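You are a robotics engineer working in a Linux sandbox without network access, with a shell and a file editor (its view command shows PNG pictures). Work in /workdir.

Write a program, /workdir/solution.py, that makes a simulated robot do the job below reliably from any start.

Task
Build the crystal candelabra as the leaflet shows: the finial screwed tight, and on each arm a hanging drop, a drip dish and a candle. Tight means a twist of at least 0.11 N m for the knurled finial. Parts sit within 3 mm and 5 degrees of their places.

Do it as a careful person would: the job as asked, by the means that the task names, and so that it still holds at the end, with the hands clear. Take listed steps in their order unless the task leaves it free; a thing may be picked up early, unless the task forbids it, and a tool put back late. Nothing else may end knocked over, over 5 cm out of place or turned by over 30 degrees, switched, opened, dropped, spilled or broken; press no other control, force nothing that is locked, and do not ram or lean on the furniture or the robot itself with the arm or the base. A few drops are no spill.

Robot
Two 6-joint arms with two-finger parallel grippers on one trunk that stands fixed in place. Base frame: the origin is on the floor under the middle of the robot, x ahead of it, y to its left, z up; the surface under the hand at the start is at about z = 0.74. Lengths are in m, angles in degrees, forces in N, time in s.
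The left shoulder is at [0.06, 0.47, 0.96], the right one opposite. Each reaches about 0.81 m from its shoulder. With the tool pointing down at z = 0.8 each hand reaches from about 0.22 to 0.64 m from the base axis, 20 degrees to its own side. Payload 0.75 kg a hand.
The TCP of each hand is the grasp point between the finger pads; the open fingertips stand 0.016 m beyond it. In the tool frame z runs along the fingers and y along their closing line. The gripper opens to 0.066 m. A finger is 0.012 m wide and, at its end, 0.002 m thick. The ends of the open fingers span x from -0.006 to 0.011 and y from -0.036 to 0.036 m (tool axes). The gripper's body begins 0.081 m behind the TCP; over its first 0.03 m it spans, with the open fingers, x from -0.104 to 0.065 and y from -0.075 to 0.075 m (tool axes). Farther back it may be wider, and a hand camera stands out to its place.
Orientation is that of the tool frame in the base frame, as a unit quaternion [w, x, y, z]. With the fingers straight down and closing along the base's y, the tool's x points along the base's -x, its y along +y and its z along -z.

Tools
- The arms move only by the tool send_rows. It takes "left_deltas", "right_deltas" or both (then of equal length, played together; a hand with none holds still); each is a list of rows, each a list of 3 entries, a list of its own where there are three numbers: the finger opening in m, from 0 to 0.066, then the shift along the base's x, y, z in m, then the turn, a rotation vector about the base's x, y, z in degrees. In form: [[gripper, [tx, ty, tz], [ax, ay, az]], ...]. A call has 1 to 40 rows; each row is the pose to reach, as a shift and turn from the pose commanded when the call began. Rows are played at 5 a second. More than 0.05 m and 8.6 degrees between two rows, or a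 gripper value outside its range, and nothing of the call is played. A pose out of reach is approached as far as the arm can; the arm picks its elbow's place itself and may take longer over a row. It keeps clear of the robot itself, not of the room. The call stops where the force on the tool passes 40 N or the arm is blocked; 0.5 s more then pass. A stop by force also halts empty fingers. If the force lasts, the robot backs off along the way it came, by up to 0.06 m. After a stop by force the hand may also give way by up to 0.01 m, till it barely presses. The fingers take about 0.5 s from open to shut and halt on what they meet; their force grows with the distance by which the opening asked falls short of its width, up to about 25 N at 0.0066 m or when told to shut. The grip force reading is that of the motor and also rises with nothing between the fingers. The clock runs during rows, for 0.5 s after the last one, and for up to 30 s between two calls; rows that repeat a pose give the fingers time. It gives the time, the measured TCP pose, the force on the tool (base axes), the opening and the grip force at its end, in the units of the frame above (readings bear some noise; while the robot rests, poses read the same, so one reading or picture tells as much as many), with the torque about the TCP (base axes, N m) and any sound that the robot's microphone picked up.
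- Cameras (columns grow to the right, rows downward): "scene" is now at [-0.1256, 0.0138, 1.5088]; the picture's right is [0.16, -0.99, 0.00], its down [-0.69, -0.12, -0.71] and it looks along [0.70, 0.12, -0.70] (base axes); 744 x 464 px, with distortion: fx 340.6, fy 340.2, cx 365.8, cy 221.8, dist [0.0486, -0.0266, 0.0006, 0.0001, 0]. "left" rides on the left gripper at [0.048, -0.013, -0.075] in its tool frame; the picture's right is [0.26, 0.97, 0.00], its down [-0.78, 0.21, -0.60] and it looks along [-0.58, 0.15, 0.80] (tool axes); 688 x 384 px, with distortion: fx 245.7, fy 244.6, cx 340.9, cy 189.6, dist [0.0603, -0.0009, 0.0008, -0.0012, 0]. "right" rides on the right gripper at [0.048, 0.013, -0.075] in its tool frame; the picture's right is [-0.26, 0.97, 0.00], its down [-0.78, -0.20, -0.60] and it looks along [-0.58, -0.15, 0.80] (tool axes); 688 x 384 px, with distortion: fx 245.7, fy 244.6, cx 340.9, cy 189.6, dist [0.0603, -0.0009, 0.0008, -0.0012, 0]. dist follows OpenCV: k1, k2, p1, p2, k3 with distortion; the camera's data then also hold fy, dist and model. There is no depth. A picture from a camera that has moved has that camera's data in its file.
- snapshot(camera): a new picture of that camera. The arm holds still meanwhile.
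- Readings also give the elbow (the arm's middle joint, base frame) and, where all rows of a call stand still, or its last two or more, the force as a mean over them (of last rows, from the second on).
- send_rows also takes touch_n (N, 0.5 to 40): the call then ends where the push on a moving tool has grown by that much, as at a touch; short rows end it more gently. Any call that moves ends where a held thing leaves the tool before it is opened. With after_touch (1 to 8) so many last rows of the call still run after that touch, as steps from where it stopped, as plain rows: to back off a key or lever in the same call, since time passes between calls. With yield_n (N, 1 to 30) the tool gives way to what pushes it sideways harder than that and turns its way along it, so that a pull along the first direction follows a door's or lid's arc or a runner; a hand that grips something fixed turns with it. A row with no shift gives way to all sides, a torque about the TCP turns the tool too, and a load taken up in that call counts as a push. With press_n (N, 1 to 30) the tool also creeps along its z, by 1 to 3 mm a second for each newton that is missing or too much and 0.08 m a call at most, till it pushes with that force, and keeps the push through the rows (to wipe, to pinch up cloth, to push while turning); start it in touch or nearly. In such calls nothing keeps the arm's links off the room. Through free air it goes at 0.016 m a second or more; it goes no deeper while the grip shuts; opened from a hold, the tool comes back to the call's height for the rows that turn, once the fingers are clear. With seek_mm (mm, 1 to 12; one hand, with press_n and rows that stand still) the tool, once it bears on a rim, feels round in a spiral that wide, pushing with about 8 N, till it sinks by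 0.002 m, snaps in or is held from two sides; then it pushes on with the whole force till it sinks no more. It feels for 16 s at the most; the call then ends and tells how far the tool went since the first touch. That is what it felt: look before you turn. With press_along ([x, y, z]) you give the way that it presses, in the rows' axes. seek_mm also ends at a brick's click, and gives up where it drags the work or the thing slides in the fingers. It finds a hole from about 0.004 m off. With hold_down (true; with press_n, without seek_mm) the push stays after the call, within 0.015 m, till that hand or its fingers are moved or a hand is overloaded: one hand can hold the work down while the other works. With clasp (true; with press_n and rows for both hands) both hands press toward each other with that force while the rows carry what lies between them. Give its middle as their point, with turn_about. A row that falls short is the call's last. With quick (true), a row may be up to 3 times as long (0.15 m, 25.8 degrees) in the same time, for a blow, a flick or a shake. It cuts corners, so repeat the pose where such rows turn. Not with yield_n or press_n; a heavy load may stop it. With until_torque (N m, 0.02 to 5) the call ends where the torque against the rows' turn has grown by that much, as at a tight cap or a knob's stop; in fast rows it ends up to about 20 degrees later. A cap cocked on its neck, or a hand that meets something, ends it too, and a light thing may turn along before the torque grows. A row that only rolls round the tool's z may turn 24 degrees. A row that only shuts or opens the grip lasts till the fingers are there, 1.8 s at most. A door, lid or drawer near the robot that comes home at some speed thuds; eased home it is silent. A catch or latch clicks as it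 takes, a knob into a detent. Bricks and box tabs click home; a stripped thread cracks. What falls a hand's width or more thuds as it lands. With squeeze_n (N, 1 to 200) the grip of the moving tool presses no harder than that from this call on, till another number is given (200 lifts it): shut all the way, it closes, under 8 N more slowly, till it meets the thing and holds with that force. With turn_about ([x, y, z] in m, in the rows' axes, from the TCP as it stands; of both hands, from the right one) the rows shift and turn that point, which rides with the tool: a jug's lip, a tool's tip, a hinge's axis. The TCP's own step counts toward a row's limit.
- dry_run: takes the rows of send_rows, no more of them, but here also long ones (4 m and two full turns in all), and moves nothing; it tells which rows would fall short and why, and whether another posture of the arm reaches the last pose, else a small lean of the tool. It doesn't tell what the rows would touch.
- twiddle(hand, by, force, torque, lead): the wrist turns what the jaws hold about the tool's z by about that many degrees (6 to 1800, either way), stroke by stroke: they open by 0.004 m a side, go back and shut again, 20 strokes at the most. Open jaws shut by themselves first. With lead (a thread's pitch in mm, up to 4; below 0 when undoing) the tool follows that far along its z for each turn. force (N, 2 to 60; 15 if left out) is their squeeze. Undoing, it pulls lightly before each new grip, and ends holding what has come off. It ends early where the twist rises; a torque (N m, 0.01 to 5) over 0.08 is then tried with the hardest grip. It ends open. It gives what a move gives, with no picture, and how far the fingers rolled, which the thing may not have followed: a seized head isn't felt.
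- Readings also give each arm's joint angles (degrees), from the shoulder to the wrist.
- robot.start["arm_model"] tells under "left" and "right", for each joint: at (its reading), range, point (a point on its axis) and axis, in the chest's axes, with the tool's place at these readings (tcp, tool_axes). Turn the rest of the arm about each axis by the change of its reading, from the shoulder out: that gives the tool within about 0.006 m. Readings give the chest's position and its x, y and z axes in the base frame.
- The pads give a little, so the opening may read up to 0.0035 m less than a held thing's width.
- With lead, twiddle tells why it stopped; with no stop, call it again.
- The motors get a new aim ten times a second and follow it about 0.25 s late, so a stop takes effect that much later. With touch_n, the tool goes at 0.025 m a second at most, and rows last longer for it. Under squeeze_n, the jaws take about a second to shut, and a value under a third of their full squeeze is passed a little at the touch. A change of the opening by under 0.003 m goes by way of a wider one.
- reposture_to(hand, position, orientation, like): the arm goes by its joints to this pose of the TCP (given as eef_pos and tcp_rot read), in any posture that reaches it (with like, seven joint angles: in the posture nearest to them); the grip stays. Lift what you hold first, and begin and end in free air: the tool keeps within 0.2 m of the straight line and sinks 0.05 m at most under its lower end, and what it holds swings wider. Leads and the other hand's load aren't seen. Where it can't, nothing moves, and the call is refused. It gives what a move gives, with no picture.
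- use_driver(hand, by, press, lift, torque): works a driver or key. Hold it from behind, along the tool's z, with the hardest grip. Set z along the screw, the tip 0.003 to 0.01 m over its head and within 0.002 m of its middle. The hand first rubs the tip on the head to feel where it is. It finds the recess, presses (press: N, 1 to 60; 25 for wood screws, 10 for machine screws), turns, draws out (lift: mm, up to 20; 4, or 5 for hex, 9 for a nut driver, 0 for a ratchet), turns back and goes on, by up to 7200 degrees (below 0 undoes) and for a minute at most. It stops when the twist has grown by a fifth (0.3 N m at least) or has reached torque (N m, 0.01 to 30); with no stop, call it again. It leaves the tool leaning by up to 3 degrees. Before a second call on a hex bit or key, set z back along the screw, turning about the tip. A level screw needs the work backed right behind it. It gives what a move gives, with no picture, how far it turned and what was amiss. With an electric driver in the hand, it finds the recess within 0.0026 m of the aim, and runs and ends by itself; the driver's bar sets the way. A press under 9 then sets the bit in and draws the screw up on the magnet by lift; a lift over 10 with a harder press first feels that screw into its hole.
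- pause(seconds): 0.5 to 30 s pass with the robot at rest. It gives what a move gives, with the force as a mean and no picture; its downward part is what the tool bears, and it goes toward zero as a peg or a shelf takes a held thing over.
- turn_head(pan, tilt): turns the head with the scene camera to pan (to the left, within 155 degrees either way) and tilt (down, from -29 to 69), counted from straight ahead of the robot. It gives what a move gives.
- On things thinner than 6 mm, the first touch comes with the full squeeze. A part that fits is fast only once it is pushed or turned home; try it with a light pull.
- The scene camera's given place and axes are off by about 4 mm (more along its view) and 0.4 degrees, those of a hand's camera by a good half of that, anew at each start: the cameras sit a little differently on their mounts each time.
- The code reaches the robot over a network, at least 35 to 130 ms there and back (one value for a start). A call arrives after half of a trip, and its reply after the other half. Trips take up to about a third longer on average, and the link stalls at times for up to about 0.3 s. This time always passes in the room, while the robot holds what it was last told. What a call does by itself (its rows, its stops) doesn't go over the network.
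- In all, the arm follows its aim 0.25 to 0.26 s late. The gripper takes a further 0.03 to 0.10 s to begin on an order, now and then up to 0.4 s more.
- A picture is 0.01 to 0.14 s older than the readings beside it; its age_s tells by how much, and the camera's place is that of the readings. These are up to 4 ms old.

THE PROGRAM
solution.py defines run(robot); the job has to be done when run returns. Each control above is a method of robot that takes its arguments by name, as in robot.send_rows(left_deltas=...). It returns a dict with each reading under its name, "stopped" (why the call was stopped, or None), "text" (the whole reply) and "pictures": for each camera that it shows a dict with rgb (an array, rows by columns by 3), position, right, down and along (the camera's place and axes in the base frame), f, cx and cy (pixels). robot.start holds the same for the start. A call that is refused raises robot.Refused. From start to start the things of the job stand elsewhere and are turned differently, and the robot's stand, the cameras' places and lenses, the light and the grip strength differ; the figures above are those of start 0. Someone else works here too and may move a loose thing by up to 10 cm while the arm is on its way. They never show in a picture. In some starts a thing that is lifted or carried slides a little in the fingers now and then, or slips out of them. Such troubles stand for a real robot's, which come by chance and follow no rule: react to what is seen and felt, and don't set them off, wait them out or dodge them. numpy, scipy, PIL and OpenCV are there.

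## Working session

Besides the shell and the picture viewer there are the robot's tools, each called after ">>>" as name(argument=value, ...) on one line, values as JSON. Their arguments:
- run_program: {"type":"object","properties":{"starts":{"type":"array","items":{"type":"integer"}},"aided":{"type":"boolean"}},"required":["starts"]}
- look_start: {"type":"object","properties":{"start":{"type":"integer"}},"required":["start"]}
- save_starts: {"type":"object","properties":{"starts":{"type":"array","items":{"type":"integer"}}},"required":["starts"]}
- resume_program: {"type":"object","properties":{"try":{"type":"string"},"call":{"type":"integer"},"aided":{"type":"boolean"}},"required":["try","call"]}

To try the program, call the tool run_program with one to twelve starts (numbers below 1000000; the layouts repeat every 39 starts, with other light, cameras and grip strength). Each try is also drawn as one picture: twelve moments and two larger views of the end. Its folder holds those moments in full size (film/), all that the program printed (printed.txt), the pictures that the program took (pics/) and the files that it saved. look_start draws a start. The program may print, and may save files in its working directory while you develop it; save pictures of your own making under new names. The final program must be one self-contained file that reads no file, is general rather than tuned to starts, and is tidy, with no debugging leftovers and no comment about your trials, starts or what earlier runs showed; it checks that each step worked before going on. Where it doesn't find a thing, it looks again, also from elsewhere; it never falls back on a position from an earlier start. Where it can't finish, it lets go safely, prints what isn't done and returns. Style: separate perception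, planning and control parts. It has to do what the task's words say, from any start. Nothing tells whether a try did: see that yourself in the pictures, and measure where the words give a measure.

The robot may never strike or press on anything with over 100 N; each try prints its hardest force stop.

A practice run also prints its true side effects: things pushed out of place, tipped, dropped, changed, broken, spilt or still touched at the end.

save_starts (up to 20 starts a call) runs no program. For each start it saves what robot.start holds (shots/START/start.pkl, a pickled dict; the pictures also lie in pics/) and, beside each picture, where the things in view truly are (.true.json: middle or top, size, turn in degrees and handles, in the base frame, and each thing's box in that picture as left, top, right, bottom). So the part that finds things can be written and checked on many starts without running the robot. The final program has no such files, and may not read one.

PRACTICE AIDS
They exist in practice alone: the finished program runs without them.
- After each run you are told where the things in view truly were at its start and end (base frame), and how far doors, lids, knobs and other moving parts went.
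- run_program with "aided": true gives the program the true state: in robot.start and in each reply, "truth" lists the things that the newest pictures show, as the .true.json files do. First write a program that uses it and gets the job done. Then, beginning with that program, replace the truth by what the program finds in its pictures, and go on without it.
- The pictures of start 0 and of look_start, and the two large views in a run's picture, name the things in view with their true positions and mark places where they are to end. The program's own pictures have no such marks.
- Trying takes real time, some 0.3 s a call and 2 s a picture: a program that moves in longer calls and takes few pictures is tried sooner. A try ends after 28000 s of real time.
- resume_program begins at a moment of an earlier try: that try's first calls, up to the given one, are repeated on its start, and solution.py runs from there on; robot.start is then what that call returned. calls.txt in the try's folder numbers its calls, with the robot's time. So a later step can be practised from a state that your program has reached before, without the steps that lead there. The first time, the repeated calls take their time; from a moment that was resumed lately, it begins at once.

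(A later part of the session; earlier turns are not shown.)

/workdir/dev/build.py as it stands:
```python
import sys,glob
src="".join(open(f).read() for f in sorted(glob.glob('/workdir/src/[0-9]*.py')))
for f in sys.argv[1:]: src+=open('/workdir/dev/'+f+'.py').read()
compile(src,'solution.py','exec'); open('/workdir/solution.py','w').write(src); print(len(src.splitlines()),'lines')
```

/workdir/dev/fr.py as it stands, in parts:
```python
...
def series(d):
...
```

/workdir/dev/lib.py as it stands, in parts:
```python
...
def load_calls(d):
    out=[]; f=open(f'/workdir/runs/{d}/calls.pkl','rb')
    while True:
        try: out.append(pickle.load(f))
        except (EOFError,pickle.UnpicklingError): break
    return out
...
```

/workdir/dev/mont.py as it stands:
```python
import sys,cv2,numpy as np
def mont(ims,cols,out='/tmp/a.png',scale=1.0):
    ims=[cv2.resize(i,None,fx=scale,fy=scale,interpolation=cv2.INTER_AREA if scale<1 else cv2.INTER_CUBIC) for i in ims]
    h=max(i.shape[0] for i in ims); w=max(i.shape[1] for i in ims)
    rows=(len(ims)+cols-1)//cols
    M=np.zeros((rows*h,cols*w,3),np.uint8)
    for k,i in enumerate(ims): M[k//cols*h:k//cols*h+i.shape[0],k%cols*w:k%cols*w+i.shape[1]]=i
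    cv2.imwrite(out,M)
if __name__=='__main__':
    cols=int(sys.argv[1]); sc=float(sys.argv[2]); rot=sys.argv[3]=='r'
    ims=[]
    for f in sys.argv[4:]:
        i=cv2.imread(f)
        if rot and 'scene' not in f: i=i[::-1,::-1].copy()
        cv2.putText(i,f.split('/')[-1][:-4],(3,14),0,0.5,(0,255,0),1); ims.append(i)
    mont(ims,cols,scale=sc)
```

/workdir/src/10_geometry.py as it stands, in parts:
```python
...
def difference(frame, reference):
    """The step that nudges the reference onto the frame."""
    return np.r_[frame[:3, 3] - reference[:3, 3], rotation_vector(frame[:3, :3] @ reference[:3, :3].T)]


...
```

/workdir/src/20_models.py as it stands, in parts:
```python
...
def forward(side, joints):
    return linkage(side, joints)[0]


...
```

View /tmp/a.png

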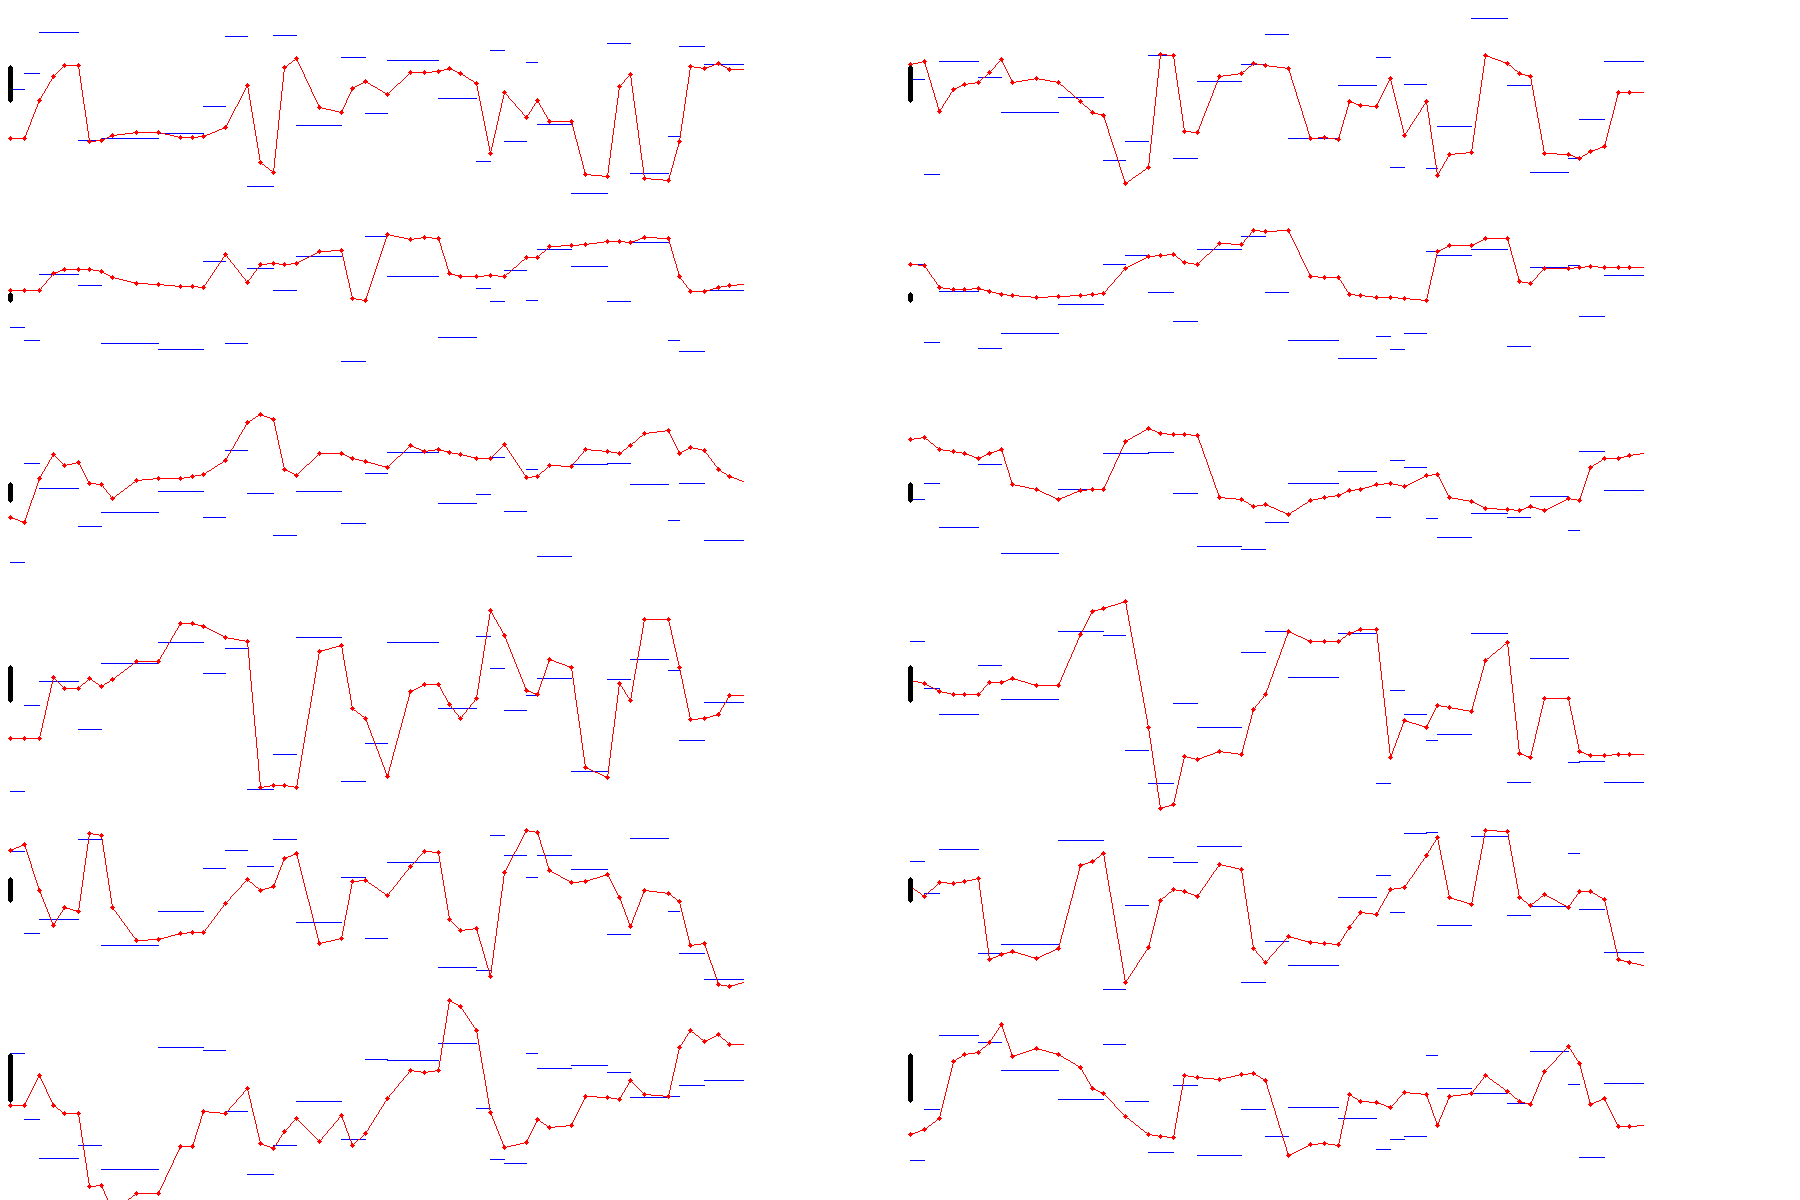

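```bash
cd /workdir/dev; cat > /tmp/d.py <<'E'
import sys; sys.path.insert(0,'/workdir/dev')
from fr import *
C=load_calls('012_start0')
for n,k,o in C[20:30]:
    if n!='snapshot': print(o['time'],o['right_tcp_rot'],o['right_eef_pos'],o['right_joint angles'],o['right_elbow'])
for s,cur in series('013_start0')[:1]:
    for a,b in cur[:32]:
        d=difference(forward(s,b[4]),forward(s,a[4])); dc=difference(forward(s,b[3]),forward(s,a[3]))
        print('%.1f'%(b[1]-a[1]),b[2],'cmd',(b[3]-a[3]),'pull',(b[3]-a[4]),'moved',b[4]-a[4],d[:3]*1e3)
E
python /tmp/d.py
```

```text
35.8 [0.097, 0.087, 0.992, -0.007] [0.2588, -0.4795, 1.1043] [-1.2, -36.8, 0.0, 114.4, -1.5, 91.5, 8.5] [-0.0718, -0.4662, 1.2373]
39.1 [0.095, 0.087, 0.992, -0.007] [0.2578, -0.4798, 1.1038] [-1.3, -36.9, 0.0, 114.5, -1.4, 91.6, 8.4] [-0.0718, -0.4662, 1.2373]
41.1 [0.095, 0.087, 0.992, -0.007] [0.2575, -0.4798, 1.1036] [-1.4, -36.9, 0.0, 114.6, -1.4, 91.6, 8.4] [-0.0719, -0.4672, 1.2361]
42.3 [0.095, 0.087, 0.992, -0.007] [0.2574, -0.4798, 1.1035] [-1.4, -36.9, 0.0, 114.6, -1.4, 91.6, 8.4] [-0.0719, -0.4672, 1.2361]
44.3 [0.094, 0.087, 0.992, -0.007] [0.2571, -0.4796, 1.1035] [-1.4, -37.0, 0.0, 114.6, -1.4, 91.6, 8.4] [-0.0719, -0.4672, 1.2361]
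45.7 [0.094, 0.087, 0.992, -0.007] [0.257, -0.4796, 1.1034] [-1.4, -37.0, 0.0, 114.7, -1.4, 91.6, 8.4] [-0.0739, -0.4674, 1.2358]
46.9 [0.094, 0.087, 0.992, -0.007] [0.2569, -0.4796, 1.1034] [-1.4, -37.0, 0.0, 114.7, -1.4, 91.6, 8.4] [-0.0739, -0.4674, 1.2358]
48.3 [0.094, 0.087, 0.992, -0.007] [0.2567, -0.4796, 1.1033] [-1.4, -37.0, 0.0, 114.7, -1.4, 91.7, 8.4] [-0.0739, -0.4674, 1.2358]
49.5 [0.094, 0.087, 0.992, -0.007] [0.2566, -0.4796, 1.1033] [-1.4, -37.0, 0.0, 114.7, -1.4, 91.7, 8.4] [-0.0739, -0.4674, 1.2358]
50.8 [0.094, 0.087, 0.992, -0.007] [0.2566, -0.4796, 1.1033] [-1.4, -37.1, 0.0, 114.7, -1.4, 91.7, 8.4] [-0.0739, -0.4674, 1.2358]
1.6 5 cmd [ 0.14 -1.06 -0.73 -0.48  0.5   0.25] pull [ 0.46 -1.43 -1.24 -0.51  0.29  0.14] moved [ 0.16 -0.08 -0.65 -0.19  0.31 -0.09] [ 0.1 -1.1  4.4]
1.0 2 cmd [0. 0. 0. 0. 0. 0.] pull [ 0.3  -1.34 -0.59 -0.32 -0.02  0.23] moved [ 0.    0.   -0.06  0.    0.06 -0.  ] [-0.   0.   0.3]
1.1 1 cmd [ 0.09 -0.43  1.32  0.52 -0.82 -0.29] pull [ 0.39 -1.78  0.78  0.2  -0.9  -0.06] moved [ 0.23 -0.01  0.58 -0.   -0.47  0.13] [-1.5 -1.3 -3.1]
1.0 2 cmd [ 0.25  2.35 -0.34  0.15  0.14 -0.17] pull [ 0.41  0.57 -0.14  0.35 -0.29 -0.37] moved [ 0.15  0.6   0.32  0.37 -0.34 -0.13] [-0.9 -2.6 -6.8]
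0.8 1 cmd [0. 0. 0. 0. 0. 0.] pull [ 0.27 -0.03 -0.46 -0.02  0.05 -0.23] moved [ 0.07  0.12 -0.15 -0.06  0.18 -0.04] [-0.2 -0.3 -0.3]
1.0 2 cmd [0. 0. 0. 0. 0. 0.] pull [ 0.2  -0.15 -0.31  0.04 -0.13 -0.2 ] moved [ 0.   -0.    0.04 -0.   -0.04  0.  ] [-0.   0.  -0.2]
0.8 1 cmd [-0.66 -0.42 -0.5  -0.3   0.8   0.06] pull [-0.46 -0.57 -0.86 -0.26  0.72 -0.14] moved [-0.46  0.02 -0.29  0.06  0.77 -0.32] [1.3 3.9 0.9]
0.8 1 cmd [0. 0. 0. 0. 0. 0.] pull [ 0.   -0.59 -0.57 -0.31 -0.06  0.18] moved [ 0.   -0.07 -0.01 -0.04 -0.02  0.  ] [0.1 0.1 0.7]
0.8 1 cmd [ 0.01 -2.04  0.18  0.4  -1.06 -0.11] pull [ 0.02 -2.56 -0.38  0.14 -1.09  0.07] moved [ 0.03 -0.22 -0.18  0.04 -0.72 -0.12] [ 1.7 -2.1  3.6]
1.7 5 cmd [0. 0. 0. 0. 0. 0.] pull [-0.01 -2.34 -0.19  0.1  -0.37  0.19] moved [ 0.02 -0.23  0.24  0.11 -0.32  0.08] [-0.4 -0.4  0.8]
1.6 5 cmd [0. 0. 0. 0. 0. 0.] pull [-0.04 -2.11 -0.43 -0.01 -0.05  0.11] moved [-0.   -0.03  0.02  0.    0.01 -0.  ] [-0.1  0.1  0.1]
1.6 5 cmd [ 0.03 -0.21  0.29  0.13  0.34  0.54] pull [-0.01 -2.29 -0.17  0.12  0.28  0.65] moved [-0.03 -0.05  0.01  0.23  0.06  0.21] [-0.6 -0.2  0.3]
0.8 1 cmd [0. 0. 0. 0. 0. 0.] pull [ 0.02 -2.24 -0.17 -0.11  0.22  0.44] moved [-0.   -0.03  0.02  0.    0.01 -0.  ] [-0.1  0.1  0.1]
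0.8 1 cmd [0. 0. 0. 0. 0. 0.] pull [ 0.02 -2.21 -0.2  -0.12  0.21  0.44] moved [ 0.01 -0.02  0.03 -0.02 -0.    0.16] [-0.1  0.1  0. ]
1.6 5 cmd [ 0.16  3.13 -0.34 -0.19  0.43 -0.01] pull [ 0.18  0.94 -0.57 -0.29  0.65  0.27] moved [ 0.05  1.16  0.19 -0.06  0.29 -0.01] [ -0.   -0.3 -11.3]
1.6 5 cmd [ 0.43 -2.93  0.89  0.16  0.18 -0.27] pull [ 0.56 -3.15  0.13 -0.07  0.53  0.01] moved [ 0.26 -1.    0.49 -0.03  0.24  0.11] [-4.3  1.1  5.3]
0.9 1 cmd [-0.92  2.68 -0.57 -0.86 -0.17 -0.28] pull [-0.62  0.53 -0.94 -0.9   0.13 -0.38] moved [-0.47  0.66  0.11 -0.89 -0.11 -0.24] [ 5.5  4.5 -6.1]
0.9 1 cmd [0. 0. 0. 0. 0. 0.] pull [-0.15 -0.13 -1.05 -0.01  0.24 -0.14] moved [-0.06  0.03 -0.06  0.01  0.05 -0.02] [0.4 0.3 0.1]
0.8 1 cmd [ 0.93 -0.78 -0.57  0.21  0.27  0.13] pull [ 0.84 -0.94 -1.55  0.19  0.46  0.01] moved [ 0.64 -0.03 -0.66 -0.    0.28  0.08] [-2.8 -4.8  4. ]
0.9 1 cmd [0. 0. 0. 0. 0. 0.] pull [ 0.2  -0.91 -0.89  0.19  0.19 -0.07] moved [ 0.06  0.03 -0.08 -0.01  0.05  0.06] [-0.2 -0.4  0.2]
1.6 5 cmd [-0.55  1.18  0.59  0.72 -0.83  0.2 ] pull [-0.41  0.24 -0.22  0.92 -0.7   0.08] moved [-0.3   0.41  0.29  0.83 -0.91 -0.1 ] [ 1.8 -2.1 -4.6]
1.6 5 cmd [0. 0. 0. 0. 0. 0.] pull [-0.11 -0.18 -0.51  0.09  0.21  0.17] moved [-0.03  0.05  0.    0.04  0.06  0.11] [-0.   0.2 -0.5]
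0.8 1 cmd [ 0.42 -3.72 -0.42 -0.88  0.45 -0.17] pull [ 0.34 -3.95 -0.93 -0.83  0.61 -0.11] moved [ 0.14 -1.7  -0.07 -0.38  0.56 -0.13] [-3.1  3.  14.5]
0.9 1 cmd [0. 0. 0. 0. 0. 0.] pull [ 0.19 -2.24 -0.86 -0.44  0.04  0.03] moved [ 0.05 -0.08 -0.03 -0.06  0.01  0.05] [-0.2 -0.1  0.9]
1.6 5 cmd [-0.34  4.45  0.66  0.23 -0.61  0.35] pull [-0.2   2.29 -0.17 -0.15 -0.58  0.33] moved [-0.08  2.37 -0.08 -0.35 -0.15  0.16] [  4.5  -1.6 -19.6]
1.6 5 cmd [ 0.32 -1.42  0.29  0.62  0.77 -0.  ] pull [ 0.21 -1.51  0.2   0.82  0.34  0.17] moved [ 0.13 -0.18  0.29  0.52  0.3   0.12] [-3.6 -0.6 -0.4]
1.0 2 cmd [0. 0. 0. 0. 0. 0.] pull [ 0.07 -1.32 -0.09  0.3   0.04  0.05] moved [-0.    0.05 -0.08  0.05  0.14 -0.01] [-0.2  0.   0. ]
1.0 2 cmd [0. 0. 0. 0. 0. 0.] pull [ 0.08 -1.37 -0.    0.26 -0.1   0.05] moved [ 0.01 -0.02  0.02 -0.   -0.01  0.01] [-0.1 -0.  -0. ]
0.8 1 cmd [-0.23 -2.18 -0.69 -0.4  -1.05  0.07] pull [-0.17 -3.53 -0.72 -0.15 -1.15  0.12] moved [ 0.02 -1.26 -0.04 -0.12 -0.66  0.31] [ 0.6 -0.2 11.5]
0.8 1 cmd [0. 0. 0. 0. 0. 0.] pull [-0.18 -2.27 -0.68 -0.02 -0.49 -0.19] moved [-0.03 -0.08 -0.02 -0.08 -0.11 -0.02] [0.6 0.2 0.9]
1.1 2 cmd [0. 0. 0. 0. 0. 0.] pull [-0.15 -2.19 -0.66  0.06 -0.38 -0.17] moved [-0.06 -0.02 -0.05  0.13  0.02 -0.11] [ 0.1 -0.   0.5]
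1.0 1 cmd [-0.38  1.76  0.12  0.44 -0.03 -0.29] pull [-0.48 -0.4  -0.48  0.38 -0.42 -0.35] moved [-0.43  0.05  0.    0.54 -0.49 -0.37] [2.5 0.2 0. ]
```

```bash
cd /workdir
python dev/mont.py 3 0.9 r runs/012_start6/pics/0[0-2][1-9]_{left,right}.png runs/012_start6/pics/0[12]0_{left,right}.png 2>/dev/null || python dev/mont.py 3 0.9 r $(ls runs/012_start6/pics/*.png | grep -v 000_)
```

```text
(no output)
```

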